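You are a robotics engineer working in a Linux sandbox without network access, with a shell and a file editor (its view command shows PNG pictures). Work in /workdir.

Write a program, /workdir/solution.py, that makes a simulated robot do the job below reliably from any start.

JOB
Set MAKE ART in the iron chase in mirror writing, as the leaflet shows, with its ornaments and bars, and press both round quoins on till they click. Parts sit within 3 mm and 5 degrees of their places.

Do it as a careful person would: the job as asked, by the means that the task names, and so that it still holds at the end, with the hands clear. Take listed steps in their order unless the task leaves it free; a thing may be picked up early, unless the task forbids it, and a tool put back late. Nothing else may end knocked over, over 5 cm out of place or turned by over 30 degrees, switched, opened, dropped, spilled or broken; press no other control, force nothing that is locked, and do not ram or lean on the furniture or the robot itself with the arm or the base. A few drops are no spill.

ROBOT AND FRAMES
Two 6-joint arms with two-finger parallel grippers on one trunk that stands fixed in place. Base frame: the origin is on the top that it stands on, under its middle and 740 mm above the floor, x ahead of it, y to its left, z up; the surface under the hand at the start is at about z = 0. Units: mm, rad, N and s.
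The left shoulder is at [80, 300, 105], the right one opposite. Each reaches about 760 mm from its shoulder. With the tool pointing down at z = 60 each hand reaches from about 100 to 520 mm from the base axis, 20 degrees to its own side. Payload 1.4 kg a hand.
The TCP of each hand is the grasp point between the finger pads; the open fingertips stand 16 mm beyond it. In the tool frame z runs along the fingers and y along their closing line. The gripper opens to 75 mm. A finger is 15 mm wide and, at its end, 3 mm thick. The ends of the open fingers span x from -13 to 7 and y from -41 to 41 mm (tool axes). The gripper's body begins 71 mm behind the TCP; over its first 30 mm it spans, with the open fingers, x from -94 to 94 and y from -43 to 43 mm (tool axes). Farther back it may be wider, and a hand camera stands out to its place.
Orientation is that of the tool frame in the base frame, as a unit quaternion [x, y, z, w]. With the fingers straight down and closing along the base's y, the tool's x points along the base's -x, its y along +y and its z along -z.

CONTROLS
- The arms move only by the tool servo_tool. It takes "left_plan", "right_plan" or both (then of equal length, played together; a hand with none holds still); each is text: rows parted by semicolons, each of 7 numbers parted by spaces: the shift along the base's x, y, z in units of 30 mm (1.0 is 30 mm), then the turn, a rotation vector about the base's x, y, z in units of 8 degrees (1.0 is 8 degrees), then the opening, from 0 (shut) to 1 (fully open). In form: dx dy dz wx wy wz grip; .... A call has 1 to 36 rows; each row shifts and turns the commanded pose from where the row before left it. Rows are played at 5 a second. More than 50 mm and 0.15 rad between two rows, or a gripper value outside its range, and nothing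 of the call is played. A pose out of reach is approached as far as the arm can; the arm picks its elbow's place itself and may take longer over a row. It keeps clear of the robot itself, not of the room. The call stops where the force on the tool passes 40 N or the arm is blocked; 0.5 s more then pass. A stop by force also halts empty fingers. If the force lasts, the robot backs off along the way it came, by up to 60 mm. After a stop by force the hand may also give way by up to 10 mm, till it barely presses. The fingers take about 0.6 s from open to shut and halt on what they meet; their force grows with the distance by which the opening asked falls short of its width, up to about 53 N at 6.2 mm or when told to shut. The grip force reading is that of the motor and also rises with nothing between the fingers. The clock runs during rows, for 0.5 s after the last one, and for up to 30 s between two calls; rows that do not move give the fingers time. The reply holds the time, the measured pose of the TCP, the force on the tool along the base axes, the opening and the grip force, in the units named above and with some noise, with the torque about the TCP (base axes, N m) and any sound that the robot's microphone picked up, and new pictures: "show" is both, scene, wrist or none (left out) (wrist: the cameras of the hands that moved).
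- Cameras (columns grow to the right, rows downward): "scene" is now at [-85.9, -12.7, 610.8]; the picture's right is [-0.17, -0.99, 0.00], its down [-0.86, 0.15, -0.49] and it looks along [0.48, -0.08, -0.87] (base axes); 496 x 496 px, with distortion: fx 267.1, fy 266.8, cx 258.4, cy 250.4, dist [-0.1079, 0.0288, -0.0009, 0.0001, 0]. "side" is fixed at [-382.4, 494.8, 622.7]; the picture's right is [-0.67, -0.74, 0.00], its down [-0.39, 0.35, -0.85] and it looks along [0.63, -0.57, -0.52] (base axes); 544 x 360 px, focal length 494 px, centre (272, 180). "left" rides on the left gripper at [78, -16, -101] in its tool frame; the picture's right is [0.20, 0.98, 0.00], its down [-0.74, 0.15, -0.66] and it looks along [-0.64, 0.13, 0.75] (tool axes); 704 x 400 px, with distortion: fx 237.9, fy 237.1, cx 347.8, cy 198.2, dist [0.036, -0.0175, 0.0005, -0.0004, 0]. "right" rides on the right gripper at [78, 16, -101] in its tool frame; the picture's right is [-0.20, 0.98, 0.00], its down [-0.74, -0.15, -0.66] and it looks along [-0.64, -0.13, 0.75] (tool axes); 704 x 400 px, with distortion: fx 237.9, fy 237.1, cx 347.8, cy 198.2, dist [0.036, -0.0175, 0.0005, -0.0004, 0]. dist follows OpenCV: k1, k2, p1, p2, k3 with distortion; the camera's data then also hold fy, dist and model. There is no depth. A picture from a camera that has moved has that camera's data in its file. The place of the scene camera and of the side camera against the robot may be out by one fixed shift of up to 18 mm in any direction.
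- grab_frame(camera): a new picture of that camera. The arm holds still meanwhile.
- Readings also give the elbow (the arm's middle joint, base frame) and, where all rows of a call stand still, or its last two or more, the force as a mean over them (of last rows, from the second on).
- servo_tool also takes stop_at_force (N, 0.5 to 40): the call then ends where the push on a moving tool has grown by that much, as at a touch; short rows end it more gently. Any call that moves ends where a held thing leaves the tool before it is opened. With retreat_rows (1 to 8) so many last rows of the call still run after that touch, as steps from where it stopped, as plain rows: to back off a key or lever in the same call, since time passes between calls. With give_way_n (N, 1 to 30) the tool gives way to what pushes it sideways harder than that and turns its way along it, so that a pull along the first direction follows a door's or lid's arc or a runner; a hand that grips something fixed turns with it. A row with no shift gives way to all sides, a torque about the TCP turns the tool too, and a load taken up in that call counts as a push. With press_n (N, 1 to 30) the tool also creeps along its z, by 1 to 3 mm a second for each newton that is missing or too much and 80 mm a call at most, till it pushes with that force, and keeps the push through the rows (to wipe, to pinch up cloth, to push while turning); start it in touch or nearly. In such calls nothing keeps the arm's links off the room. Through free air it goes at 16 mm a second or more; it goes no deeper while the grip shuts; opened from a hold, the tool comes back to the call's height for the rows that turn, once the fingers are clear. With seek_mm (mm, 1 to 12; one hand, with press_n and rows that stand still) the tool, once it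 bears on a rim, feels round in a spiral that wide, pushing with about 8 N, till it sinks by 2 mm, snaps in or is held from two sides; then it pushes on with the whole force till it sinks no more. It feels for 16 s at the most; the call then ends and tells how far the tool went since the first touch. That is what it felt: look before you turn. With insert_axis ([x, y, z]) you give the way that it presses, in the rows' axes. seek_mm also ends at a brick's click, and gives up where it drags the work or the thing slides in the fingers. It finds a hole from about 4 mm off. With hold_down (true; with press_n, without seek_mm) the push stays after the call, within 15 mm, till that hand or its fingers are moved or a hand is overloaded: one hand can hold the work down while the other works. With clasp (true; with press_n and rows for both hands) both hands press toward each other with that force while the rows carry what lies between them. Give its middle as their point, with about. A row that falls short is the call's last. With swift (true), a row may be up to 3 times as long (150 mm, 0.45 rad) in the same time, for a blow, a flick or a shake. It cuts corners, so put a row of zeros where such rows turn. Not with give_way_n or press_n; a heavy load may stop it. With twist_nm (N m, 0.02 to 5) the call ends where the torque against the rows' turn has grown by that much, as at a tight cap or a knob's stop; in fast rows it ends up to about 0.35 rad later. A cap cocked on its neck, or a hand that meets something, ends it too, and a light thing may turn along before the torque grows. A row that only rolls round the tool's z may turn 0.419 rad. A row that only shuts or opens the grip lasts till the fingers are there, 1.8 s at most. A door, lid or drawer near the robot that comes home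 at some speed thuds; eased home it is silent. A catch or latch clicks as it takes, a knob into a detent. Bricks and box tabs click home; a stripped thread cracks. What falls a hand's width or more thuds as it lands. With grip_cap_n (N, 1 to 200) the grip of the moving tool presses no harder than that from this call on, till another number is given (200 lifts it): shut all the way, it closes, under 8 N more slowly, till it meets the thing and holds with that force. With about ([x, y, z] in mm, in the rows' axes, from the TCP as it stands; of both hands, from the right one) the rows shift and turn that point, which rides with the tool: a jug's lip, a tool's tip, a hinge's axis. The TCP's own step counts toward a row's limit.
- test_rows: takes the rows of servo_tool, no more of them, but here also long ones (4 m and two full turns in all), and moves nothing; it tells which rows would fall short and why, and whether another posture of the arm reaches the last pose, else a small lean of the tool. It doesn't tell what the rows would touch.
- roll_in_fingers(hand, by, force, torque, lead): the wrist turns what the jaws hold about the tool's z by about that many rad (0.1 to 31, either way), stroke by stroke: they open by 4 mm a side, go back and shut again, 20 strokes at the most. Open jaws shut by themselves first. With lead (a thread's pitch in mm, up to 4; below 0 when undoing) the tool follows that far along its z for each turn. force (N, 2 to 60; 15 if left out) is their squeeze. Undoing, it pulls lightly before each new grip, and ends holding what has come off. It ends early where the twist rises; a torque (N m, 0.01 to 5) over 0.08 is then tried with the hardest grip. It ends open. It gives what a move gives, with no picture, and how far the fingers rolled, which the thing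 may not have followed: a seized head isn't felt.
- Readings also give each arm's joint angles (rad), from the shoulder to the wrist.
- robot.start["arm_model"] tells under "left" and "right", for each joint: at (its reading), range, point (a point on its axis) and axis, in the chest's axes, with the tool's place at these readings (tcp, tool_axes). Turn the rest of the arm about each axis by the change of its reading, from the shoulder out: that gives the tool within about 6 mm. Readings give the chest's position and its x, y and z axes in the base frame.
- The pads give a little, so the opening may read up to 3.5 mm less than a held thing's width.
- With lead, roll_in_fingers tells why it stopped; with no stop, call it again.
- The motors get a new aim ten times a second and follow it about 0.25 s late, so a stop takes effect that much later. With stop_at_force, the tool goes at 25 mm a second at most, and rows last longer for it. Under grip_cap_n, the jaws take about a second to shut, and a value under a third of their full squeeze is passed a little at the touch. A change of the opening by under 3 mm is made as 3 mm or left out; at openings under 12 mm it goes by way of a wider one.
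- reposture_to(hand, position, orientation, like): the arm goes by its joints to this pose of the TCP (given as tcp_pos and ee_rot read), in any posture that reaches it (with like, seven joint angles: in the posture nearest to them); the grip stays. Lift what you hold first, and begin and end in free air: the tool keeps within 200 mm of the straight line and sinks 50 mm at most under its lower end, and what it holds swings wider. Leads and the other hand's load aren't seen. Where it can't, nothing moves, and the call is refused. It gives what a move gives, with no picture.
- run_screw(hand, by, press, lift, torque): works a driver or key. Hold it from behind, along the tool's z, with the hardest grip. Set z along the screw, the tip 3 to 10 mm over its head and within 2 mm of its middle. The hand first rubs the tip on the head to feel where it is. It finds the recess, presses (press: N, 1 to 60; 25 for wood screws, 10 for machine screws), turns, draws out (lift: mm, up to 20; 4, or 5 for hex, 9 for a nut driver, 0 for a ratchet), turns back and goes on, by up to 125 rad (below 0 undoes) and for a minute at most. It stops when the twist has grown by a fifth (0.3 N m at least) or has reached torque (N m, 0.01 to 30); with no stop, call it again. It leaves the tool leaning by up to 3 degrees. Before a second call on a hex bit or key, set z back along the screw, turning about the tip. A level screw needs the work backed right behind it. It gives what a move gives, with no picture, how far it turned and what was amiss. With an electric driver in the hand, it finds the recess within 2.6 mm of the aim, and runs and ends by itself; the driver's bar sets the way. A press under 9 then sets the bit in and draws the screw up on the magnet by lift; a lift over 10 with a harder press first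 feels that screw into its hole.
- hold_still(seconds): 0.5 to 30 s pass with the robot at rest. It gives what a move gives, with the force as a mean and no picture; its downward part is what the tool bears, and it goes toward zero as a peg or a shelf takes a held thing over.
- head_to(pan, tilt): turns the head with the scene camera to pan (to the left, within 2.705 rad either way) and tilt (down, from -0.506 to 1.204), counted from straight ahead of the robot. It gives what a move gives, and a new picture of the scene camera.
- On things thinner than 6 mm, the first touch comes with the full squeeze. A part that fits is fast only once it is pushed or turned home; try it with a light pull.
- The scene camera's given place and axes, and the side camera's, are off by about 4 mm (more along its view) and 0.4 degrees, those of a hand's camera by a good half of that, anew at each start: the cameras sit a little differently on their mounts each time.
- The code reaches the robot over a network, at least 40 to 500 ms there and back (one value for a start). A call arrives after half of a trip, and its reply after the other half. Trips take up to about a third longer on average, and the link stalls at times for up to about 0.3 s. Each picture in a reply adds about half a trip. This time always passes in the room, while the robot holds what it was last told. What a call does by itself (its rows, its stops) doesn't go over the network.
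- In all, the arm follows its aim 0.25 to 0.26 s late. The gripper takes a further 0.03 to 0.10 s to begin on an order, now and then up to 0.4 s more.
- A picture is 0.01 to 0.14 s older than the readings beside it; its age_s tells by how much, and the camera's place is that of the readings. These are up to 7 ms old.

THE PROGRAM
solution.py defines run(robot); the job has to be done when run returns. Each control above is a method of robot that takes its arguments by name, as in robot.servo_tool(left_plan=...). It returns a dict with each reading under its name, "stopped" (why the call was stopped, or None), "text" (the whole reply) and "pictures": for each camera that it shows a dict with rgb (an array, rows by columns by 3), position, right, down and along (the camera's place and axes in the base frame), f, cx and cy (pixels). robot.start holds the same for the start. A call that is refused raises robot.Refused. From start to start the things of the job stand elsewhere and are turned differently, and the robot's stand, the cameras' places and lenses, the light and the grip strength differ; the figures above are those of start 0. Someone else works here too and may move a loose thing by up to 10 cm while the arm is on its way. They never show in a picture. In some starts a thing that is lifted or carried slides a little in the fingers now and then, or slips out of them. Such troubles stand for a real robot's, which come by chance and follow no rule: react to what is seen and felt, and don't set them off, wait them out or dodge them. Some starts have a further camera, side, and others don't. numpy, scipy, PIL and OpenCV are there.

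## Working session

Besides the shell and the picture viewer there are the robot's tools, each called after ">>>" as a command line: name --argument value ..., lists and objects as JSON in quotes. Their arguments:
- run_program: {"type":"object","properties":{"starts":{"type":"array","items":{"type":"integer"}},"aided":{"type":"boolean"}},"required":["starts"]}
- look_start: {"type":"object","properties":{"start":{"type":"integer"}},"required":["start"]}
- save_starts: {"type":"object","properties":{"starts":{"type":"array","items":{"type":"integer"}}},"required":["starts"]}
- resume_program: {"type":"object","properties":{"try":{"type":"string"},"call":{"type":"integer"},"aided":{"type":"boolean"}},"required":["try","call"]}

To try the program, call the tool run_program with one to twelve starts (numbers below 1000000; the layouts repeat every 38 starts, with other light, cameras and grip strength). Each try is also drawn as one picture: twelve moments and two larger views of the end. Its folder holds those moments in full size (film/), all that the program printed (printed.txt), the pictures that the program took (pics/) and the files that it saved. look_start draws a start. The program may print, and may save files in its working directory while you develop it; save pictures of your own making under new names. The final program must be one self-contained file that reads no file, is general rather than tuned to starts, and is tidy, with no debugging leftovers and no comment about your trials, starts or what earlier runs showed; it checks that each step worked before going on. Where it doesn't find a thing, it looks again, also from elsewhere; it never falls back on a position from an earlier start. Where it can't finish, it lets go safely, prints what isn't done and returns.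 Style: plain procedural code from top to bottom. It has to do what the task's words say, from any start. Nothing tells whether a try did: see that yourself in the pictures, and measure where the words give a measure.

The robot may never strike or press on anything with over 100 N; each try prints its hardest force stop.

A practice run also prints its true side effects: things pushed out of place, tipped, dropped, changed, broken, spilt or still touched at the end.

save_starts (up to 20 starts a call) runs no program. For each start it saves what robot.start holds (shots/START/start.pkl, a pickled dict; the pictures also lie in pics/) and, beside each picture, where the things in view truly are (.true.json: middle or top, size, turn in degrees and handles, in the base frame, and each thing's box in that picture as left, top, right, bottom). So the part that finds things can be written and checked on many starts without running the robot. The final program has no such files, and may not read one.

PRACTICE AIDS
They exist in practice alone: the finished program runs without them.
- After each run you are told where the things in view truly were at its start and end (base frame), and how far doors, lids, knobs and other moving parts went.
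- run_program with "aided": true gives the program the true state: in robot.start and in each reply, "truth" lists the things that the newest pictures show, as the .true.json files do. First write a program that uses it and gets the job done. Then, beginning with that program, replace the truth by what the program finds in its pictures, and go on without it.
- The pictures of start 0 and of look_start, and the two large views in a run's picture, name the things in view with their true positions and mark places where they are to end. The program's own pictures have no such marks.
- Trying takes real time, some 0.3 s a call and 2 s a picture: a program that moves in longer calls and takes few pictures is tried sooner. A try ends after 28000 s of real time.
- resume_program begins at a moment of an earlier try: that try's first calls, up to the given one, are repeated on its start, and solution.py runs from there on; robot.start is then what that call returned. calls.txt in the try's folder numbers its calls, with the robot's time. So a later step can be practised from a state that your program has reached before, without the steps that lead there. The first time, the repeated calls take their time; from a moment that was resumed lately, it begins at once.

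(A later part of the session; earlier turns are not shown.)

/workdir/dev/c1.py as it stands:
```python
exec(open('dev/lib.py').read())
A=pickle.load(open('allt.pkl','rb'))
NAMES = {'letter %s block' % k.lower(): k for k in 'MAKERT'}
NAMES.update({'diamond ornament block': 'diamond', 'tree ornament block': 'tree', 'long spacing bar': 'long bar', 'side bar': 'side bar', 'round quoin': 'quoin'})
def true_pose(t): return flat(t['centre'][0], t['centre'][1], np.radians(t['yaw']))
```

```bash
cd /workdir; cat src/87_quoin.py src/90_run.py; echo -----; cat dev/hooks.py dev/main.py dev/r.py dev/ed.py dev/lib.py; ls dev
```

```text
# ---------------------------------------------------------------- locking the form

def line_up(job, arm, over):
    """Holds a quoin so that a turn of the shoulder alone takes it to a pose in the chase."""
    settle(job, arm, above(arm, aim_at(job, arm, over), 11), 3., 3.)
    for _ in range(4):
        goal = aim_at(job, arm, over)
        for turns in range(4):
            here = true_joints(job, arm)
            if turns == 3 or np.abs(fine_joints(arm.hand, here, goal) - here)[WRIST[:2]].max() < .003:
                break
            creep(job, arm, goal, WRIST, ease_off=False)
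        if turns == 0:
            break
    return goal


def set_quoin(job, arm, seat):
    """Lowers a quoin, now here and now there, till it goes onto its pin, and presses it on."""
    part, job.clicked, pin = arm.load, False, PIN_TOP - FLOOR - 2
    to_bar = flat(0, 0, 0 if seat[0, 3] < -50 else np.pi / 2)
    go(job, arm, raised(job.chase @ seat @ inv(part.in_hand), HOVER))
    for aside in ((-.7, 0), (-1.5, 0), (-.5, 2), (-.5, -2), (1, 0), (-3, 0), (-2, 2.5), (-2, -2.5), (0, 0)):
        goal = line_up(job, arm, shift(*apply(to_bar, (*aside, pin))) @ seat)
        creep(job, arm, raised(goal, -pin - 3), SHOULDER)
        off = apply(inv(aim_at(job, arm, seat) @ part.in_hand) @ tool_pose(job, arm), part.in_hand[:3, 3])
        trace('say', job, 'quoin', aside, off)  #D
        if off[2] < pin - 2.5 and np.linalg.norm(off[:2]) < 4:
            for force in (26, 33):
                if not job.clicked:
                    bear(job, arm, part.in_hand[:3, 3], (0, 0, -force))
            let_go(job, arm, part.width + 10)
            part.seat, part.done = seat, job.clicked
            return
        creep(job, arm, raised(goal, 11), SHOULDER)
    raise Setback('the quoin does not go onto its pin')


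def press_quoin(job, part):
    """Presses with the shut fingers on top of a quoin that hasn't clicked yet."""
    job.clicked, top = False, apply(job.chase @ part.seat, (0, 0, SIZE['quoin'][2]))
    ways = [(lean ** 2 + .1 * (arm.hand != job.hand) + strain(job, arm, [pose])[0], arm, pose)
            for arm in job.arms.values() for lean in (0, .2, .4, -.2) for yaw in np.arange(12) * np.pi / 6
            for pose in [tool(top, yaw, lean) @ shift(-2, 0, -16)]]
    _, arm, pose = min(ways, key=lambda way: way[0])
    over = inv(job.chase) @ pose
    rise(job, use(job, arm.hand))
    arm.asked = 0.
    go(job, arm, raised(pose, 20))
    see_chase(job, look(job, arm))
    settle(job, arm, above(arm, job.chase @ over, 12), 1.5)
    creep(job, arm, job.chase @ raised(over, -4))
    for force in (33, 45):
        if not job.clicked:
            bear(job, arm, (2, 0, 16), (0, 0, -force))
    rise(job, arm)
    part.done = job.clicked
    if not part.done:
        raise GiveUp('a quoin does not click')


# ---------------------------------------------------------------- the job

def get_bearings(job):
    """Folds the arms in, finds the leaflet and the chase, and learns the arms' errors."""
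    if job.furniture: return  #D
    for arm in job.arms.values():
        find_mount(job, arm)
        glide(job, arm, folded(arm, arm.q[0]), 20)
    views = survey(job, lambda job, views: find_chase(job, views) and find_leaflet(job, views))
    sights = [(view, job.chase) for view in views]
    for hand in sorted(HANDS, key=lambda hand: -np.linalg.norm(BASE[hand] - job.chase[:3, 3])):
        sights += calibrate(job, hand)
    signs = [pin_signs(view, chase) for view, chase in sights]
    trace('say', job, 'pins', np.array(signs), 'belief', job.belief[:12] * 1e3, job.belief[12:])  #D
    if sum(signs) < 0:
        job.belief[CHASE] += (0, 0, np.pi)
        job.chase = job.chase @ flat(0, 0, np.pi)
    for view in views:
        view.pose = camera_pose(view, job.belief)
    find_leaflet(job, views)


def fetch(job, number):
    """Takes a part to the place with that number, or on the table to where a second grip can."""
    kind = PLACES[number][0]
    if not loose_parts(job, kind):
        search_table(job)
    plans = [(part, plan_for(job, part, seat_of(number))) for part in loose_parts(job, kind)]
    if not any(plan for _, plan in plans):
        raise GiveUp('no %s is within reach' % kind)
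    part, plan = min(((part, plan) for part, plan in plans if plan), key=lambda pair: pair[1].cost)
    trace('say', job, 'PLAN', kind, plan.arm.hand, plan.grip.cost, plan.grip.width, plan.opening, plan.cost, None if plan.spot is None else plan.spot[:2, 3])  #D
    pick(job, part, plan)
    if plan.spot is not None:
        lay_down(job, plan.arm, plan.spot)
    else:
        (set_quoin if kind == 'quoin' else set_in)(job, plan.arm, plan.seat)
        part.place = number


def recover(job):
    """Frees the hand and looks where the trouble was."""
    arm = job.arms[job.hand]
    rise(job, arm)
    if job.chase_lost:
        find_chase_again(job)
    if arm.load is not None:
        put_aside(job, arm)
    set_opening(job, arm, 75)
    if job.lost_at is not None:
        view, job.lost_at = look_at(job, arm, job.lost_at), None
        if view is not None:
            note_parts(job, view)


def check_form(job):
    """Looks at the locked form from several sides. A part that is off its place counts as not done."""
    arm, seated = job.arms[job.hand], [part for part in job.parts if part.done and part.kind != 'quoin']
    offsets = {part.place: [] for part in seated}
    set_opening(job, arm, 75)
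    for x, y, turn in ((-20, 20, -.8), (20, 20, .8), (-40, 0, .8), (40, 0, -.8)):
        view = look_at(job, arm, apply(job.chase, (x, y, 0)), height=95, turn=turn, ahead=.5)
        if view is not None and see_chase(job, view):
            for part in seated:
                if see_seated(job, view, part, 1.5):
                    offsets[part.place].append(np.hstack(offset_of(part)))
                part.seat = seat_of(part.place)
    for part in seated:
        x, y, skew = np.median(offsets[part.place] or [(np.inf,) * 3], 0)
        trace('say', job, 'check', part.kind, len(offsets[part.place]), np.array([x, y, np.degrees(skew)]))  #D
        part.done = np.hypot(x, y) < 2.4 and abs(skew) < .07


def open_places(job):
    filled = [part.place for part in job.parts if part.done]
    return [number for number in range(len(PLACES)) if number not in filled]


def next_step(job):
    """Works on the first open place in the leaflet's order, and checks the form once all are filled."""
    number = open_places(job)[0]
    trace('state', job, number, PLACES[number][0])  #D
    part = next((part for part in job.parts if part.place == number), None)
    if part is None:
        fetch(job, number)
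    elif part.kind == 'quoin':
        press_quoin(job, part)
    else:
        tighten(job, part)
    if not open_places(job) and PLACES[number][0] == 'quoin':
        check_form(job)


def set_form(job):
    setbacks, shaken = 0, False
    while open_places(job):
        try:
            (recover if shaken else next_step)(job)
            shaken = False
        except (Setback, job.robot.Refused) as trouble:
            print('Trying again:', trouble)
            trace('say', job, 'SETBACK', trouble)  #D
            setbacks, shaken = setbacks + 1, True
            if setbacks > 25:
                raise GiveUp(trouble)


def stand_back(job):
    """Lays down what is still held, and takes the hands away."""
    for arm in sorted(job.arms.values(), key=lambda arm: arm.hand != job.hand):
        for step in (put_aside, park) if arm.load is not None else (park,):
            try:
                step(job, arm)
            except (Setback, GiveUp, job.robot.Refused) as trouble:
                print('While clearing the hands:', trouble)
                if arm.load is not None:
                    glide(job, arm, raised(tool_pose(job, arm), -lowest(tool_pose(job, arm), balls_of(arm))))
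                    let_go(job, arm, arm.load.width + 10)


def new_job(robot):
    return Record(robot=robot, arms={hand: new_arm(hand, robot.start) for hand in HANDS}, hand='left',
                  belief=np.zeros(21), doubt=np.diag(FIRST_DOUBT ** 2), chase=np.eye(4), parts=[], furniture=[],
                  tins=[], bare=np.zeros(GROUND.shape[:2], bool), lost_at=None, chase_lost=False, clicked=False)


def run(robot):
    robot = Spy(robot)  #D
    job = new_job(robot)
    job = resumed(job)  #D
    try:
        get_bearings(job)
        set_form(job)
    except (GiveUp, robot.Refused) as trouble:
        print('Stopped:', trouble)
    trace('state', job, 'end')  #D
    stand_back(job)
    for number in open_places(job):
        print('Not done: the %s of place %d' % (PLACES[number][0], number + 1))
    if not open_places(job):
        print('The form is set and both quoins have clicked.')
    trace('end', job)  #D
-----

import pickle, time
np.set_printoptions(suppress=True, linewidth=220, precision=2)
DEV = Record(truths=[], data=[], log=open('trace.txt', 'w'), calls=0, pics=0, views=[], last=None, truth=None, t0=time.time(), t=0)
def say(*a):
    print('[%d %.0fs]' % (DEV.calls, DEV.t), *[round(x, 2) if isinstance(x, float) else x for x in a], file=DEV.log); DEV.log.flush()
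class Spy:
    def __init__(self, robot): self.r = robot; self.start = robot.start; self.Refused = robot.Refused
    def __getattr__(self, name):
        def call(**k):
            reply = getattr(self.r, name)(**k); DEV.calls += 1; DEV.t = reply.get('t', DEV.t); DEV.last = reply
            DEV.pics += len(reply.get('pictures') or {})
            if reply.get('truth'): DEV.truth = reply['truth']; DEV.truths.append((DEV.calls, DEV.pics, reply['truth']))
            extra = [l for l in reply['text'].split('\n') if not l.startswith(('t:', 'taken', 'stops so far', 'left_', 'right_', 'chest', 'head pan', 'left joints allow', 'right joints allow'))]
            if extra: say('TEXT', name, extra)
            return reply
        return call
def trace(what, job, *a):
    if what == 'send':
        arm, r = a; h = arm.hand
        DEV.data.append((h, arm.q, arm.aim, r.get(h + '_mean force'), r[h + '_wrist_force'], r[h + '_ft_torque'], DEV.calls))
        say('  send', h, tool_pose(job, arm)[:3, 3], 'lag', (1e3 * (arm.aim - arm.q)).round(0), 'F', r.get(h + '_mean force'), 'open', r[h + '_opening'], r[h + '_grip_force'])
    elif what == 'settle': say(' settle', *a[1:])
    elif what == 'travel': say(' travel', a[0].hand, a[1], a[2], len(a[3]))
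    elif what == 'look':
        a[1].call = DEV.pics; say(' look #%d' % DEV.pics, a[0].hand if a[0] else 'scene')
    elif what == 'fit':
        view, kind, fit, doubt = a
        say(' fit', kind, 'share', fit.share, fit.count, 'd', fit.twist * [1, 1, 1, 1e3, 1e3, 1e3], 'sd', np.sqrt(np.diag(fit.doubt)) * [1, 1, 1, 1e3, 1e3, 1e3], 'at', fit.pose[:3, 3], np.degrees(yaw_of(fit.pose)))
        DEV.views.append(dict(call=view.call, kind=kind, K=view.K, dist=view.dist, cam=view.pose, pose=fit.pose, share=fit.share, hand=view.arm.hand if view.arm else 'scene'))
    elif what == 'state':
        pickle.dump({k: v for k, v in vars(job).items() if k != 'robot'}, open('state_%04d.pkl' % DEV.calls, 'wb')); say('STATE', *a)
        pickle.dump(DEV.truths, open('truths.pkl', 'wb'))
        pickle.dump(DEV.views, open('views.pkl', 'wb')); open('npics.txt', 'w').write(str(DEV.pics)); pickle.dump(DEV.data, open('data.pkl', 'wb'))
    elif what == 'end':
        if DEV.truth: judge(job)
        open('npics.txt', 'w').write(str(DEV.pics)); pickle.dump(DEV.truths, open('truths.pkl', 'wb'))
    else: say(*a)
def judge(job):
    T = job.robot.head_to(pan=0., tilt=1.1)['truth']
    C = next((true_pose(t) for t in T if t['name'] == 'iron chase'), None)
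    if C is None: return say('JUDGE no chase')
    C = flat(*C[:2, 3], yaw_of(C) + np.pi * (abs(wrap(yaw_of(C) - yaw_of(job.chase))) > 1.5))
    worst, out = 0, []
    for k, place in enumerate(PLACES):
        c = [(np.linalg.norm((inv(C) @ true_pose(t))[:2, 3] - place[1:3]), i) for i, t in enumerate(T) if NAMES.get(t['name']) == place[0]]
        if not c: out.append(place[0] + ' unseen'); continue
        d, i = min(c); t = T[i]; P = inv(C) @ true_pose(t)
        yaw = 0 if place[0] == 'quoin' else np.degrees(wrap(yaw_of(P) - place[3], np.pi if place[0] in HALF_TURN_ALIKE else 2 * np.pi))
        worst = max(worst, d)
        if d > 2.3 or abs(yaw) > 3 or t['tilt'] or t['foot_top_z'][0] != 5: out.append('%s %s yaw %.0f tilt %s z %s' % (place[0], P[:2, 3] - place[1:3], yaw, t['tilt'], t['foot_top_z']))
    say('JUDGE worst', worst, out)
NAMES = {'letter %s block' % k.lower(): k for k in 'MAKERT'}
NAMES.update({'diamond ornament block': 'diamond', 'tree ornament block': 'tree', 'long spacing bar': 'long bar', 'side bar': 'side bar', 'round quoin': 'quoin'})
def true_pose(t): return flat(t['centre'][0], t['centre'][1], np.radians(t['yaw']))
def load_job(robot, path, more=0):
    job = new_job(robot); vars(job).update(pickle.load(open(path, 'rb'))); DEV.calls = int(path[-8:-4]) + more
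    return job
RESUME = None
def resumed(job):
    return load_job(job.robot, RESUME) if RESUME else job
RESUME = '/workdir/runs/018_start29/state_0574.pkl'
def sub(path, old, new, count=1):
    s=open(path).read(); assert old in s, (path, old); open(path,'w').write(s.replace(old,new,count))
def between(path, a, b, new):
    s=open(path).read(); i=s.index(a); j=s.index(b,i) if b else len(s); open(path,'w').write(s[:i]+new+s[j:])
import pickle,time,glob,sys,json,os
exec(''.join(open(f).read() for f in sorted(glob.glob('/workdir/src/*.py'))))
np.set_printoptions(suppress=True,linewidth=220,precision=2)
def trace(*a): pass
def pic(run,k): return sorted([f for f in glob.glob(f'/workdir/runs/{run}/pics/*.png') if not os.path.basename(f).startswith('000_')],key=lambda f:int(os.path.basename(f).split('_')[0]))[k-1-int(open(f'/workdir/runs/{run}/npics.txt').read())]
def load_view(run,rec):
    f=pic(run,rec['call'])
    rgb=cv2.imread(f)[:,:,::-1].astype(np.float32)
    return Record(pose=rec['cam'],K=rec['K'],dist=rec['dist'],rgb=rgb,free=np.ones(rgb.shape[:2],np.uint8))
def draw(view,items,s=2):
    im=cv2.resize(view.rgb[:,:,::-1].astype(np.uint8),None,fx=s,fy=s,interpolation=cv2.INTER_CUBIC)
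    for kind,pose in items:
        T=inv(view.pose)@pose;E=edges_of(kind,inv(T)[:3,3])
        for p in pixels(view,apply(T,E[:,:3])): cv2.circle(im,tuple(np.rint((p+.5)*s-.5).astype(int).tolist()),1,(0,255,0),-1)
    return im
def show(run,calls,s=2,out='/workdir/v/a.png',cols=1,crop=None):
    V=pickle.load(open(f'/workdir/runs/{run}/views.pkl','rb'));ims=[]
    for c in calls:
        R=[r for r in V if r['call']==c]
        if R: im=draw(load_view(run,R[-1]),[(r['kind'],r['pose']) for r in R],s)
        else: im=cv2.resize(cv2.imread(pic(run,c)),None,fx=s,fy=s,interpolation=cv2.INTER_CUBIC)
        if crop: im=im[int(crop[1]*s):int(crop[3]*s),int(crop[0]*s):int(crop[2]*s)]
        ims.append(cv2.putText(np.ascontiguousarray(im),str(c),(5,22),0,.7,(0,0,255),2))
    H=max(i.shape[0] for i in ims);W=max(i.shape[1] for i in ims)
    ims=[cv2.copyMakeBorder(i,0,H-i.shape[0],0,W-i.shape[1],0) for i in ims]
    while len(ims)%cols: ims.append(ims[0]*0)
    cv2.imwrite(out,np.vstack([np.hstack(ims[i:i+cols]) for i in range(0,len(ims),cols)]))
a1.py
a10.py
a11.py
a12.py
a2.py
a3.py
a4.py
a5.py
a6.py
a7.py
a8.py
a9.py
b1.py
b2.py
b3.py
b4.py
b5.py
b6.py
b7.py
bias.py
bias2.py
c1.py
c2.py
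c3.py
c4.py
c5.py
c6.py
c7.py
c8.py
c9.py
e1.py
e2.py
e3.py
ed.py
ex.py
f1.py
f2.py
f3.py
g1.py
g2.py
g3.py
g4.py
g5.py
g6.py
g7.py
gq.py
h1.py
h2.py
h3.py
hooks.py
k.py
kin.py
lib.py
main.py
p1.py
p2.py
p3.py
q1.py
r.py
sl.py
vis0.py
z1.py
```

View /workdir/start0/pics/000_scene.png

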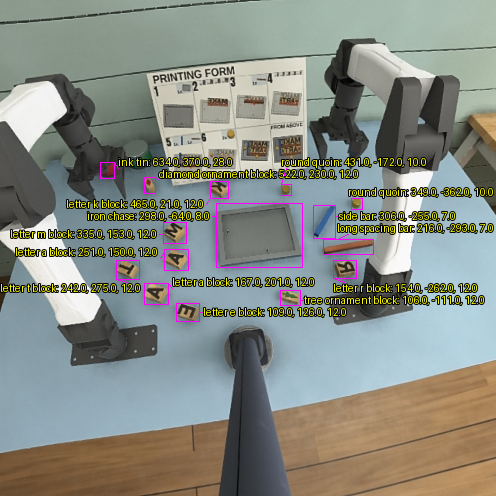

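```bash
cd /workdir; cat dev/c8.py | head -60; cat dev/f3.py; ls runs/028_start15 | head -50; cp -r src /tmp/src_028
```

```text
exec(open('dev/c1.py').read())
def seat_of(place): return flat(*place[1:], FLOOR)
def truth_job(s):
    st=pickle.load(open(f'shots/{s}/start.pkl','rb'))
    job=Record(arms={h:new_arm(h,st) for h in HANDS},belief=np.zeros(21),doubt=np.diag(FIRST_DOUBT**2),parts=[],hand='left',bare=np.zeros(GROUND.shape[:2],bool))
    v=scene_view(job,st);find_chase(job,[v]);assert find_leaflet(job,[v]);note_ground(job,v)
    T=[true_pose(t) for t in A[s] if 'chase' in t['name']][0];job.chase=T
    job.parts=[new_part(NAMES[t['name']],true_pose(t)) for t in A[s] if t['name'] in NAMES]
    return job
if __name__=='__main__':
  for s in map(int,sys.argv[1:]):
    t0=time.time();job=truth_job(s);out=[]
    for pl in PLACES:
        seat=seat_of(pl);txt=pl[0][:4]+':'
        for k in range(3):
            plans=[(p,plan_for(job,p,seat)) for p in loose_parts(job,pl[0])]
            ok=[x for x in plans if x[1]]
            if not ok:
                part=plans[0][0];txt+='NONE(%d,%d)'%(len(ways_to_pick(job,part)),len(ways_to_set(job,part,seat)))+str(part.pose[:2,3]);break
            part,plan=min(ok,key=lambda x:x[1].cost);job.hand=plan.arm.hand
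            txt+='%s%.0f'%(job.hand[0],plan.cost)
            if plan.spot is None: break
            part.pose=plan.spot;part.relayed=True;txt+='>'
        if pl[0]!='quoin':
            part.seat=shift(-4,-4,0)@seat
            for ax in (0,1):
                if plan_push(job,part,ax,4)[0] is None: txt+='!push%d'%ax
        part.seat=seat;out.append(txt)
    print(s,' '.join(out),'%.0fs'%(time.time()-t0),flush=True)
def resumed(job): return job
def run(robot):
    job = new_job(robot); out = []
    for arm in job.arms.values(): glide(job, arm, folded(arm, arm.q[0]), 20)
    rnd = np.random.default_rng(int(abs(robot.start['left_tcp_pos'][2] * 977 + robot.start['right_tcp_pos'][0] * 131)))
    for hand in HANDS:
        other = job.arms[HANDS[1 - HANDS.index(hand)]]; arm = job.arms[hand]; s = np.sign(BASE[hand][1])
        glide(job, other, folded(other, -.6 * s), 20)
        glide(job, arm, tool(BASE[hand] + (300, 0, 60), 0), 20)
        n = 0
        while n < 900:
            kind = rnd.integers(3)
            c = (BASE[hand], BASE[other.hand], np.zeros(3))[kind]
            r, a = rnd.uniform(*((80, 290), (80, 260), (60, 230))[kind]), rnd.uniform(-2.2, 2.2)
            p = np.array([c[0] + r * np.cos(a), c[1] + r * np.sin(a), -5.])
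            if p[0] < -80: continue
            out_yaw = np.arctan2(*(p - BASE[hand])[1::-1])
            T = tool(p, out_yaw + rnd.uniform(-2, 2), rnd.uniform(-.7, .8), rnd.uniform(-.15, .15))
            col = [raised(T, h) for h in (160, 120, 90, 70, 55, 40, 30, 20, 10, 0)]
            qs = ik(hand, np.array(col))
            if joint_room(qs).min() < .02 or np.abs(fk(hand, qs[0]) - col[0]).max() > .1 or np.abs(fk(hand, qs[-1]) - col[-1]).max() > .1: continue
            safe = arm.aim.copy(); safe[0] = np.clip(qs[0][0], *sorted((-s * 1.0, s * 2.)))
            js = list(np.linspace(arm.aim, safe, 6)) + list(np.linspace(safe, qs[0], 7))[1:-1] + list(qs)
            poses = [fk(hand, x) for x in js]; opening = rnd.choice([0, 20, 40, 60, 75])
            rows = [np.r_[(b[:3, 3] - a[:3, 3]) / 30, np.degrees(turn_of(b[:3, :3] @ a[:3, :3].T)) / 8, opening / 75] for a, b in zip(poses, poses[1:])]
            try: rep = robot.test_rows(**{hand + '_plan': '; '.join(' '.join('%.5f' % v for v in row) for row in rows)})
            except robot.Refused as e: continue
            n += 1; out.append((hand, kind, np.array(js[1:]), opening, rep['text']))
    pickle.dump(out, open('self.pkl', 'wb'))
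calls.txt
data.pkl
film
film.png
npics.txt
pics
printed.txt
solution.py
state_0029.pkl
state_0067.pkl
state_0081.pkl
state_0099.pkl
state_0113.pkl
state_0132.pkl
state_0146.pkl
state_0169.pkl
state_0191.pkl
state_0212.pkl
state_0226.pkl
state_0229.pkl
state_0232.pkl
state_0235.pkl
state_0238.pkl
state_0241.pkl
state_0244.pkl
state_0247.pkl
state_0250.pkl
state_0253.pkl
state_0256.pkl
state_0259.pkl
state_0262.pkl
state_0276.pkl
state_0296.pkl
state_0308.pkl
state_0328.pkl
state_0353.pkl
state_0375.pkl
state_0378.pkl
state_0381.pkl
state_0384.pkl
state_0387.pkl
state_0390.pkl
state_0393.pkl
state_0396.pkl
state_0399.pkl
state_0402.pkl
state_0405.pkl
state_0408.pkl
state_0411.pkl
state_0413.pkl
```

```bash
cd /workdir; grep -n "check" -B0 runs/028_start25/trace.txt | head -14; n=$(grep -n "check M" runs/028_start25/trace.txt | head -1 | cut -d: -f1); sed -n "$((n-75)),$((n))p" runs/028_start25/trace.txt | grep 'fit' | cut -c1-130; grep -l "left the tool" runs/*/trace.txt; grep -c PLAN runs/*/trace.txt | awk -F: '{s+=$2} END {print s}'
```

```text
1781:[745 1423s] check K 4 [-0.28 -0.18 -0.04]
1782:[745 1423s] check long bar 0 [inf inf inf]
1783:[745 1423s] check long bar 4 [-0.   -0.    0.22]
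1784:[745 1423s] check side bar 4 [-0.17  0.04 -0.25]
1785:[745 1423s] check tree 4 [-1.07  0.17 -0.  ]
1786:[745 1423s] check A 4 [-0.28 -0.    0.05]
1787:[745 1423s] check T 4 [-0.71 -0.04  0.08]
1788:[745 1423s] check M 4 [-0.23 -0.01  0.06]
1789:[745 1423s] check E 4 [-0.16 -0.28  0.03]
1790:[745 1423s] check diamond 4 [-0.36 -0.2  -0.06]
1791:[745 1423s] check A 4 [-0.72 -0.11  0.01]
1792:[745 1423s] check R 4 [-0.7  -0.1   0.04]
[739 1407s]  fit chase share 0.93 256 d [ 1.55 -0.24  0.35 -1.48 -5.61  4.38] sd [0.14 0.08 0.16 2.39 3.09 1.12] at [299.89  17.31
[739 1407s]  fit K share 0.92 110 d [ 0.4   0.06  0.    0.21  0.08 -1.82] sd [ 0.17  0.33  0.25  2.97  2.99 12.35] at [348.6   20.
[739 1407s]  fit long bar share 0.0 0 d [0. 0. 0. 0. 0. 0.] sd [ 1.5   1.5   0.25  3.    3.   13.24] at [321.38  -2.43   5.43] -87
[739 1407s]  fit long bar share 0.99 104 d [ 0.01  0.02 -0.04  0.73  0.05  2.74] sd [0.35 0.11 0.24 2.93 2.96 2.06] at [265.44  -4
[739 1407s]  fit side bar share 1.0 60 d [-0.02 -0.16 -0.01 -0.01  0.05 -4.72] sd [0.32 0.16 0.25 3.   2.97 4.11] at [312.59  72.1
[739 1407s]  fit tree share 1.0 69 d [ 1.16 -0.08 -0.01  0.08  0.05  2.79] sd [ 0.15  0.24  0.25  2.97  2.99 11.35] at [291.21  53
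[739 1407s]  fit A share 0.88 63 d [ 0.44 -0.05 -0.   -0.02  0.07 -3.5 ] sd [ 0.22  0.35  0.25  2.96  2.99 15.82] at [349.73 -12.8
[739 1407s]  fit T share 0.9 96 d [ 0.75 -0.06 -0.02 -0.11  0.07 -2.54] sd [ 0.16  0.22  0.25  2.98  2.95 11.9 ] at [292.14  28.76
[739 1407s]  fit M share 0.96 53 d [ 0.27 -0.16  0.    0.01  0.05  4.02] sd [ 0.3   0.36  0.25  2.99  2.99 20.49] at [350.99 -49.6
[739 1407s]  fit E share 1.0 107 d [0.2  0.33 0.03 0.27 0.06 0.83] sd [ 0.17  0.29  0.25  2.97  2.99 13.37] at [347.73  51.38   5.
[739 1407s]  fit diamond share 0.98 64 d [ 0.42  0.02  0.01  0.11  0.06 -1.71] sd [ 0.23  0.25  0.25  2.97  2.99 14.42] at [295.59
[739 1407s]  fit A share 0.83 90 d [ 0.85  0.04  0.01  0.11  0.19 -0.47] sd [ 0.2   0.2   0.24  2.95  2.98 10.53] at [294.62 -35.3
[739 1407s]  fit R share 0.94 105 d [ 0.82  0.01  0.   -0.01  0.1  -5.64] sd [0.17 0.2  0.24 2.96 2.99 9.51] at [293.36  -2.3    5
[741 1413s]  fit chase share 0.98 276 d [ 1.82  0.2  -1.22  0.85 -2.92  4.25] sd [0.09 0.13 0.19 3.36 1.91 1.22] at [300.22  16.92
[741 1413s]  fit K share 0.77 96 d [ 0.16  0.3  -0.01 -0.05 -0.12  0.46] sd [ 0.25  0.23  0.25  2.98  2.98 12.47] at [349.22  20.6
[741 1413s]  fit long bar share 0.83 10 d [ 0.41  0.1   0.   -0.01  0.13  0.56] sd [ 0.39  0.86  0.24  3.    2.9  11.4 ] at [321.9
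[741 1413s]  fit long bar share 1.0 38 d [ 0.04 -0.01  0.   -0.    0.11  4.58] sd [0.27 0.25 0.25 3.   2.98 5.62] at [265.8   -4.8
[741 1413s]  fit side bar share 1.0 43 d [-0.13 -0.18 -0.01  0.    0.15 -3.98] sd [0.88 0.37 0.25 3.   2.96 8.25] at [312.87  71.7
[741 1413s]  fit tree share 0.98 65 d [ 0.79 -0.26 -0.01  0.02  0.   -1.85] sd [ 0.35  0.3   0.25  2.99  2.99 19.18] at [291.41  5
[741 1413s]  fit A share 0.9 101 d [ 0.09  0.06  0.    0.03 -0.06  0.85] sd [ 0.22  0.22  0.25  2.98  2.98 11.58] at [350.23 -12.8
[741 1413s]  fit T share 0.95 78 d [ 0.42  0.14 -0.02 -0.04 -0.04  5.24] sd [ 0.32  0.18  0.25  2.99  2.99 16.14] at [292.73  28.7
[741 1413s]  fit M share 0.86 142 d [-0.02  0.19 -0.04 -0.   -0.19 -1.46] sd [0.14 0.18 0.24 2.98 2.96 8.07] at [351.73 -49.66   3
[741 1413s]  fit E share 1.0 112 d [-0.06  0.22  0.01  0.04  0.06  0.2 ] sd [ 0.33  0.19  0.24  2.98  2.97 17.09] at [348.01  51.3
[741 1413s]  fit diamond share 0.94 91 d [ 0.29  0.38 -0.01  0.02  0.11 -1.29] sd [ 0.14  0.16  0.24  2.99  2.99 10.26] at [296.35
[741 1413s]  fit A share 0.89 99 d [ 0.59  0.18  0.01 -0.06 -0.12 -3.16] sd [0.18 0.14 0.24 2.99 2.98 9.67] at [295.15 -35.36   3.
[741 1413s]  fit R share 0.92 93 d [ 0.58  0.19 -0.01  0.    0.01  3.82] sd [ 0.23  0.16  0.25  2.99  2.98 11.37] at [293.94  -2.3
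[743 1417s]  fit chase share 0.91 175 d [ 0.69  0.43 -0.24  1.13 -1.72  1.23] sd [0.39 0.17 0.3  3.38 3.31 2.11] at [300.46  18.03
[743 1417s]  fit K share 0.9 115 d [ 0.68  0.67  0.   -0.02  0.07  5.  ] sd [0.17 0.19 0.24 2.98 2.97 8.95] at [349.85  21.07   4.
[743 1417s]  fit long bar share 0.0 0 d [0. 0. 0. 0. 0. 0.] sd [ 1.5   1.5   0.25  3.    3.   13.24] at [321.95  -1.73   4.82] -88
[743 1417s]  fit long bar share 1.0 47 d [-0.    0.17 -0.   -0.01  0.05  3.96] sd [1.5  0.14 0.25 3.   3.   3.37] at [266.15  -3.6
[743 1417s]  fit side bar share 1.0 45 d [-0.02 -0.31 -0.01  0.01  0.06 -2.32] sd [0.46 0.3  0.25 3.   2.97 7.02] at [313.36  72.7
[743 1417s]  fit tree share 0.98 65 d [ 1.26 -0.11 -0.02  0.02  0.01  1.71] sd [ 0.25  0.28  0.25  2.99  2.99 14.81] at [291.9   5
[743 1417s]  fit A share 0.87 100 d [ 0.72  0.7   0.   -0.08  0.12  2.85] sd [0.14 0.16 0.24 2.97 2.98 8.01] at [351.04 -12.45   4
[743 1417s]  fit T share 0.96 89 d [ 1.01  0.29  0.01 -0.08  0.05  4.29] sd [ 0.24  0.15  0.25  2.99  2.99 13.34] at [293.16  29.2
[743 1417s]  fit M share 0.89 103 d [0.88 0.8  0.01 0.02 0.11 3.43] sd [0.1  0.16 0.24 2.98 2.98 6.58] at [352.41 -49.59   4.94] -
[743 1417s]  fit E share 0.93 97 d [ 0.24  0.69  0.02  0.05  0.17 -1.17] sd [ 0.25  0.17  0.24  2.98  2.97 15.07] at [348.8   51.9
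[743 1417s]  fit diamond share 1.0 27 d [ 1.36  0.67 -0.   -0.05  0.13  3.34] sd [ 0.14  0.37  0.25  3.    3.   11.34] at [296.68 
[743 1417s]  fit A share 0.95 106 d [ 1.44  0.4   0.06 -0.12  0.19  3.56] sd [0.12 0.13 0.24 2.99 2.99 7.04] at [295.47 -35.1    4
[743 1417s]  fit R share 0.95 110 d [ 1.41  0.36  0.02 -0.08  0.2   2.27] sd [0.16 0.13 0.24 2.99 2.99 8.66] at [294.31  -2.09   4
[745 1423s]  fit chase share 0.98 274 d [ 0.95 -0.59 -1.02 -3.11 -3.27  2.47] sd [0.15 0.09 0.18 2.64 3.38 1.06] at [299.48  17.73
[745 1423s]  fit K share 0.96 64 d [ 0.09 -0.27 -0.    0.13  0.05 -2.89] sd [ 0.19  0.37  0.25  2.96  2.99 14.72] at [348.03  21.5
[745 1423s]  fit long bar share 0.0 0 d [0. 0. 0. 0. 0. 0.] sd [ 1.5   1.5   0.25  3.    3.   13.24] at [321.11  -1.88   4.02] -87
[745 1423s]  fit long bar share 0.98 122 d [-0.15 -0.14 -0.02  0.66 -0.08  3.87] sd [0.39 0.14 0.25 2.96 2.98 2.44] at [265.    -3
[745 1423s]  fit side bar share 1.0 52 d [-0.05 -0.13 -0.   -0.    0.02 -6.36] sd [0.29 0.19 0.25 3.   2.98 4.5 ] at [312.4   72.7
[745 1423s]  fit tree share 0.97 68 d [ 0.99 -0.22 -0.02  0.05 -0.03 -2.62] sd [ 0.18  0.27  0.25  2.96  2.99 11.67] at [290.88  5
[745 1423s]  fit A share 1.0 90 d [ 0.12 -0.37 -0.02  0.14  0.01  0.97] sd [ 0.19  0.32  0.24  2.92  2.99 13.3 ] at [349.12 -12.01
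[745 1423s]  fit T share 0.92 67 d [ 0.68 -0.13 -0.01  0.03  0.05 -1.35] sd [ 0.2   0.25  0.25  2.98  2.99 13.9 ] at [291.85  29.4
[745 1423s]  fit M share 0.99 132 d [ 0.18 -0.31 -0.03  0.01  0.11 -2.43] sd [ 0.17  0.32  0.24  2.93  2.98 11.86] at [350.49 -49.
[745 1423s]  fit E share 0.95 21 d [ 0.12 -0.22 -0.01  0.06  0.01  7.02] sd [ 0.6   0.49  0.25  2.99  3.   34.85] at [347.    51.9
[745 1423s]  fit diamond share 0.97 64 d [ 0.3   0.01  0.    0.12  0.07 -0.87] sd [ 0.19  0.27  0.25  2.97  2.99 14.5 ] at [295.2 
[745 1423s]  fit A share 0.89 99 d [ 0.55  0.03 -0.    0.16  0.09  0.7 ] sd [ 0.16  0.22  0.24  2.94  2.99 10.77] at [294.27 -34.4
[745 1423s]  fit R share 0.95 107 d [ 0.5  -0.08  0.    0.07  0.07 -1.01] sd [ 0.16  0.23  0.24  2.96  2.99 10.46] at [293.    -1.
runs/028_start17/trace.txt
309
```

```bash
cd /workdir; ls shots/20 shots/20/pics; python3 -c "
import cv2,numpy as np
a=[cv2.imread(f'shots/20/pics/000_{n}.png') for n in ('scene','right')]
a[1]=cv2.copyMakeBorder(a[1],0,96,0,0,0)
cv2.imwrite('v/a.png',np.hstack(a))"; sed -n 1,30p dev/c1.py
```

```text
shots/20:
pics
start.pkl

shots/20/pics:
000_left.json
000_left.png
000_left.true.json
000_right.json
000_right.png
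000_right.true.json
000_scene.json
000_scene.png
000_scene.true.json
000_side.json
000_side.png
000_side.true.json
exec(open('dev/lib.py').read())
A=pickle.load(open('allt.pkl','rb'))
NAMES = {'letter %s block' % k.lower(): k for k in 'MAKERT'}
NAMES.update({'diamond ornament block': 'diamond', 'tree ornament block': 'tree', 'long spacing bar': 'long bar', 'side bar': 'side bar', 'round quoin': 'quoin'})
def true_pose(t): return flat(t['centre'][0], t['centre'][1], np.radians(t['yaw']))
```

View /workdir/v/a.png

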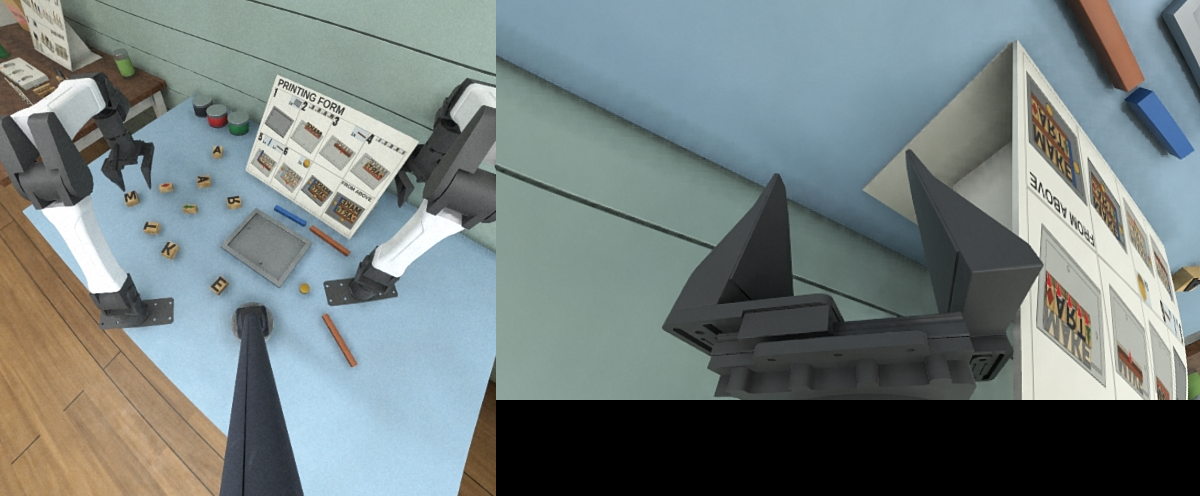

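```bash
cd /workdir; python3 - <<'E'
import pickle,re,collections
D=pickle.load(open('runs/029_start2/self.pkl','rb'))+pickle.load(open('runs/029_start9/self.pkl','rb'))
c=collections.Counter();ex={}
for h,k,js,o,t in D:
    key=re.sub(r'-?[\d.]+(, [\d.]+)*','N',t); key=re.sub(r'(row N: [^;]*;? ?)+',lambda m:m.group(0)[:60],key)[:230]
    c[key]+=1;ex[key]=t
for k,n in c.most_common(12): print(n,ex[k][:500].replace('\n',' | '),'\n')
E
grep -n "out of reach\|stopped" runs/028_start*/trace.txt | cut -c1-330 | head -30
```

```text
1768 every row is in reach 

327 left hand would fall short: row 15, 16, 17, 18, 19, 20 (row 15: the arm would meet the robot's body; short by 7.0 mm and 0.0 rad; no clear posture reaches the last pose from here; it does with the tool turned by [-0.122, 0.227, -0.017] rad about the base axes) 

289 left hand would fall short: row 11, 12, 13, 14, 15, 16, 17, 18, 19, 20 (row 11: the arm would meet the robot's body; short by 16.0 mm and 0.035 rad; no clear posture reaches the last pose from here) 

288 right hand would fall short: row 15, 16, 17, 18, 19, 20 (row 15: the arm would meet the robot's body; short by 18.0 mm and 0.0 rad; no clear posture reaches the last pose from here) 

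213 right hand would fall short: row 11, 12, 13, 14, 15, 16, 17, 18, 19, 20 (row 11: the arm would meet the robot's body; short by 13.0 mm and 0.157 rad; no clear posture reaches the last pose from here; it does with the tool turned by [0.192, 0.157, 0.07] rad about the base axes) 

165 right hand would fall short: row 15, 16, 17, 18, 19, 20 (row 15: the arm would meet the robot's body; short by 7.0 mm and 0.0 rad; no clear posture reaches the last pose from here; it does with the tool turned by [-0.244, 0.052, -0.07] rad about the base axes) 

108 left hand would fall short: row 14, 15, 16, 17, 18, 19, 20 (row 14: the arm would meet the robot's body; short by 12.0 mm and 0.0 rad; no clear posture reaches the last pose from here; it does with the tool turned by [0.035, 0.262, 0.017] rad about the base axes) 

105 right hand would fall short: row 9, 10, 11, 12, 13, 14, 15, 16, 17, 18, 19, 20 (row 9: the arm would meet the robot's body; short by 14.0 mm and 0.035 rad; no clear posture reaches the last pose from here; it does with the tool turned by [0.052, -0.227, -0.105] rad about the base axes) 

74 left hand would fall short: row 9, 10, 11, 12, 13, 14, 15, 16, 17, 18, 19, 20 (row 9: the arm would meet the robot's body; short by 36.0 mm and 0.192 rad; another posture of the arm reaches the last pose) 

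74 right hand would fall short: row 10, 11, 12, 13, 14, 15, 16, 17, 18, 19, 20 (row 10: the arm would meet the robot's body; short by 13.0 mm and 0.017 rad; another posture of the arm reaches the last pose) 

73 left hand would fall short: row 16, 17, 18, 19, 20 (row 16: the arm would meet the robot's body; short by 10.0 mm and 0.0 rad; no clear posture reaches the last pose from here; it does with the tool turned by [0.297, -0.436, -0.035] rad about the base axes) 

33 left hand would fall short: row 10, 11, 12, 13, 14, 15, 16, 17, 18, 19, 20 (row 10: the arm would meet the other arm; short by 15.0 mm and 0.035 rad; no clear posture reaches the last pose from here) 

runs/028_start17/trace.txt:402:[170 422s] TEXT servo_tool ['stopped in row 9 (right hand): the held thing left the tool; the commanded pose is now the measured one']
runs/028_start19/trace.txt:217:[89 211s] TEXT servo_tool ["right hand out of reach, approached as far as the arm can: row 3 (row 3: the arm would meet the robot's body; short by 4.0 mm and 0.0 rad)"]
runs/028_start19/trace.txt:242:[100 236s] TEXT servo_tool ["right hand out of reach, approached as far as the arm can: row 5 (row 5: the arm would meet the robot's body; short by 4.0 mm and 0.017 rad)"]
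runs/028_start19/trace.txt:762:[328 695s] TEXT servo_tool ["right hand out of reach, approached as far as the arm can: row 1 (row 1: the arm would meet the robot's body; short by 8.0 mm and 0.017 rad)"]
runs/028_start19/trace.txt:783:[337 715s] TEXT servo_tool ["right hand out of reach, approached as far as the arm can: row 1 (row 1: the arm would meet the robot's body; short by 6.0 mm and 0.017 rad)"]
runs/028_start19/trace.txt:1620:[702 1478s] TEXT servo_tool ["right hand out of reach, approached as far as the arm can: row 11 (row 11: the arm would meet the robot's body; short by 4.0 mm and 0.017 rad)"]
runs/028_start19/trace.txt:1623:[704 1479s] TEXT servo_tool ["right hand out of reach, approached as far as the arm can: row 1 (row 1: the arm would meet the robot's body; short by 6.0 mm and 0.017 rad)"]
runs/028_start19/trace.txt:1627:[707 1483s] TEXT servo_tool ["right hand out of reach, approached as far as the arm can: row 2 (row 2: the arm would meet the robot's body; short by 5.0 mm and 0.017 rad)"]
runs/028_start19/trace.txt:1629:[708 1484s] TEXT servo_tool ["right hand out of reach, approached as far as the arm can: row 2 (row 2: the arm would meet the robot's body; short by 5.0 mm and 0.017 rad)"]
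runs/028_start19/trace.txt:1632:[709 1485s] TEXT servo_tool ["right hand out of reach, approached as far as the arm can: row 2 (row 2: the arm would meet the robot's body; short by 6.0 mm and 0.017 rad)"]
runs/028_start19/trace.txt:1634:[710 1486s] TEXT servo_tool ["right hand out of reach, approached as far as the arm can: row 2 (row 2: the arm would meet the robot's body; short by 6.0 mm and 0.017 rad)"]
runs/028_start19/trace.txt:1636:[711 1487s] TEXT servo_tool ["right hand out of reach, approached as far as the arm can: row 2 (row 2: the arm would meet the robot's body; short by 6.0 mm and 0.017 rad)"]
runs/028_start19/trace.txt:1638:[712 1488s] TEXT servo_tool ["right hand out of reach, approached as far as the arm can: row 2 (row 2: the arm would meet the robot's body; short by 6.0 mm and 0.017 rad)"]
runs/028_start19/trace.txt:1645:[716 1497s] TEXT servo_tool ['stopped in row 1 (right hand): the force on the tool passed its limit at 40 N (the readings are from after the stop); the commanded pose is now the measured one']
```

```bash
cd /workdir; cat dev/q1.py; grep -h " quoin (" runs/02[4-8]_*/trace.txt | cut -c1-100 | head -70
```

```text
exec(open('dev/lib.py').read())
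for run in sys.argv[1:]:
    TR={p:t for c,p,t in pickle.load(open(f'runs/{run}/truths.pkl','rb'))};PC={c:p for c,p,t in pickle.load(open(f'runs/{run}/truths.pkl','rb'))}
    V=pickle.load(open(f'runs/{run}/views.pkl','rb'))
    def rel(p):
        c=[r for r in V if r['call']==p and r['kind']=='chase'];q=[r for r in V if r['call']==p and r['kind']=='quoin']
        if not c or not q: return None
        m=(inv(c[-1]['pose'])@q[-1]['pose'])[:3,3];pin=min(PINS,key=lambda x:np.hypot(*(m[:2]-x)))
        T=TR[p];C=[t for t in T if t['name']=='iron chase'][0];C=flat(*C['centre'][:2],np.radians(C['yaw']))
        t=min((np.r_[apply(inv(C),t['centre'])[:2]-pin,t['foot_top_z'][0]-5,t['tilt']] for t in T if 'quoin' in t['name']),key=lambda v:np.hypot(*v[:2]))
        return (m-(*pin,5)).round(1),t.round(1)
    for l in open(f'runs/{run}/trace.txt'):
        if '] quoin (' in l:
            p=PC[int(l[1:].split()[0])];a,b=rel(p-1),rel(p)
            print(run[9:],l.split('quoin ')[1].split(')')[0][1:].ljust(9),'hover',*a,'touch',*b)
[600 1157s] quoin (-0.5, 0) [-0.64  0.    1.42]
[623 1205s] quoin (-0.5, 0) [0.31 1.44 2.01]
[568 1106s] quoin (-0.5, 0) [-0.5  -0.04  1.8 ]
[600 1165s] quoin (-0.5, 0) [ 0.34 -0.13  3.4 ]
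[644 1339s] quoin (-0.5, 0) [-0.43 -0.33  9.48]
[652 1352s] quoin (-1.5, 0) [-1.81 -0.44  0.98]
[677 1408s] quoin (-0.5, 0) [-1.01 -3.72 10.33]
[689 1426s] quoin (-1.5, 0) [ 0.03 -0.26  2.25]
[600 1284s] quoin (-0.7, 0) [-0.41  0.73  1.75]
[623 1331s] quoin (-0.7, 0) [-0.05  0.51  1.67]
[617 1466s] quoin (-0.7, 0) [-0.22  0.3   1.94]
[640 1522s] quoin (-0.7, 0) [ 0.98 -0.59  1.88]
[640 1301s] quoin (-0.7, 0) [-0.26  1.12  9.9 ]
[650 1316s] quoin (-1.5, 0) [-0.15 -0.23  3.12]
[676 1368s] quoin (-0.7, 0) [ 0.22  1.96 -0.71]
[596 1182s] quoin (-0.7, 0) [-1.31 -5.15 11.06]
[616 1210s] quoin (-1.5, 0) [-2.27 -2.91 10.85]
[635 1236s] quoin (-0.5, 2) [-0.44 -0.41  2.29]
[663 1290s] quoin (-0.7, 0) [ 1.2   2.94 10.94]
[670 1299s] quoin (-1.5, 0) [-0.37  1.34  9.64]
[678 1310s] quoin (-0.5, 2) [ 2.35 -0.19 11.96]
[688 1324s] quoin (-0.5, -2) [-2.95 -1.38 13.32]
[700 1341s] quoin (1, 0) [-1.18 -4.06 15.06]
[712 1357s] quoin (-3, 0) [-1.07  2.1  10.67]
[720 1368s] quoin (-2, 2.5) [ 2.67  0.11 12.37]
[730 1382s] quoin (-2, -2.5) [-4.98  0.47 12.77]
[739 1395s] quoin (0, 0) [-0.16  0.42  3.98]
[604 1325s] quoin (-0.7, 0) [ 0.2  -0.1   3.09]
[633 1394s] quoin (-0.7, 0) [ 1.88 -0.06 10.61]
[645 1412s] quoin (-1.5, 0) [ 1.72 -2.84 10.88]
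[655 1428s] quoin (-0.5, 2) [-0.54  0.59  2.34]
[618 1322s] quoin (-0.7, 0) [-0.08 -0.09  3.25]
[644 1382s] quoin (-0.7, 0) [-0.06 -0.73  3.44]
[664 1406s] quoin (-0.7, 0) [-0.91  0.24 -0.07]
[688 1456s] quoin (-0.7, 0) [-2.96 -0.93 10.82]
[701 1474s] quoin (-1.5, 0) [ 1.4  -0.49  5.22]
[544 1101s] quoin (-0.7, 0) [ 0.94  2.79 10.42]
[552 1112s] quoin (-1.5, 0) [0.05 3.02 9.74]
[560 1123s] quoin (-0.5, 2) [4.51 2.57 9.39]
[568 1134s] quoin (-0.5, -2) [-2.1   2.63  9.07]
[576 1144s] quoin (1, 0) [ 1.3   0.48 11.86]
[594 1168s] quoin (-3, 0) [0.84 4.54 8.55]
[609 1188s] quoin (-2, 2.5) [ 2.02  3.05 10.26]
[618 1200s] quoin (-2, -2.5) [-3.31  2.64  8.68]
[632 1218s] quoin (0, 0) [-0.77  1.6  10.38]
[664 1282s] quoin (-0.7, 0) [-0.36 -0.09  6.74]
[672 1293s] quoin (-1.5, 0) [-1.9   0.86  8.78]
[689 1315s] quoin (-0.5, 2) [-8.37  2.85  9.55]
[702 1332s] quoin (-0.5, -2) [-0.32 -0.46  1.59]
[732 1392s] quoin (-0.7, 0) [-0.09 -0.47  0.43]
[606 1247s] quoin (-0.7, 0) [-2.62 -0.9   8.55]
[622 1269s] quoin (-1.5, 0) [-0.72  0.37 -0.11]
[646 1332s] quoin (-0.7, 0) [-0.17 -0.52  1.78]
[620 1293s] quoin (-0.7, 0) [ 2.1   1.61 10.59]
[625 1300s] quoin (-1.5, 0) [ 1.65  2.33 10.  ]
[633 1312s] quoin (-0.5, 2) [6.06 2.05 9.35]
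[641 1325s] quoin (-0.5, -2) [-2.19  2.03  8.88]
[652 1341s] quoin (1, 0) [-0.9  -1.16 11.66]
[661 1355s] quoin (-3, 0) [0.37 1.41 1.84]
[685 1404s] quoin (-0.7, 0) [0.25 0.4  1.39]
```

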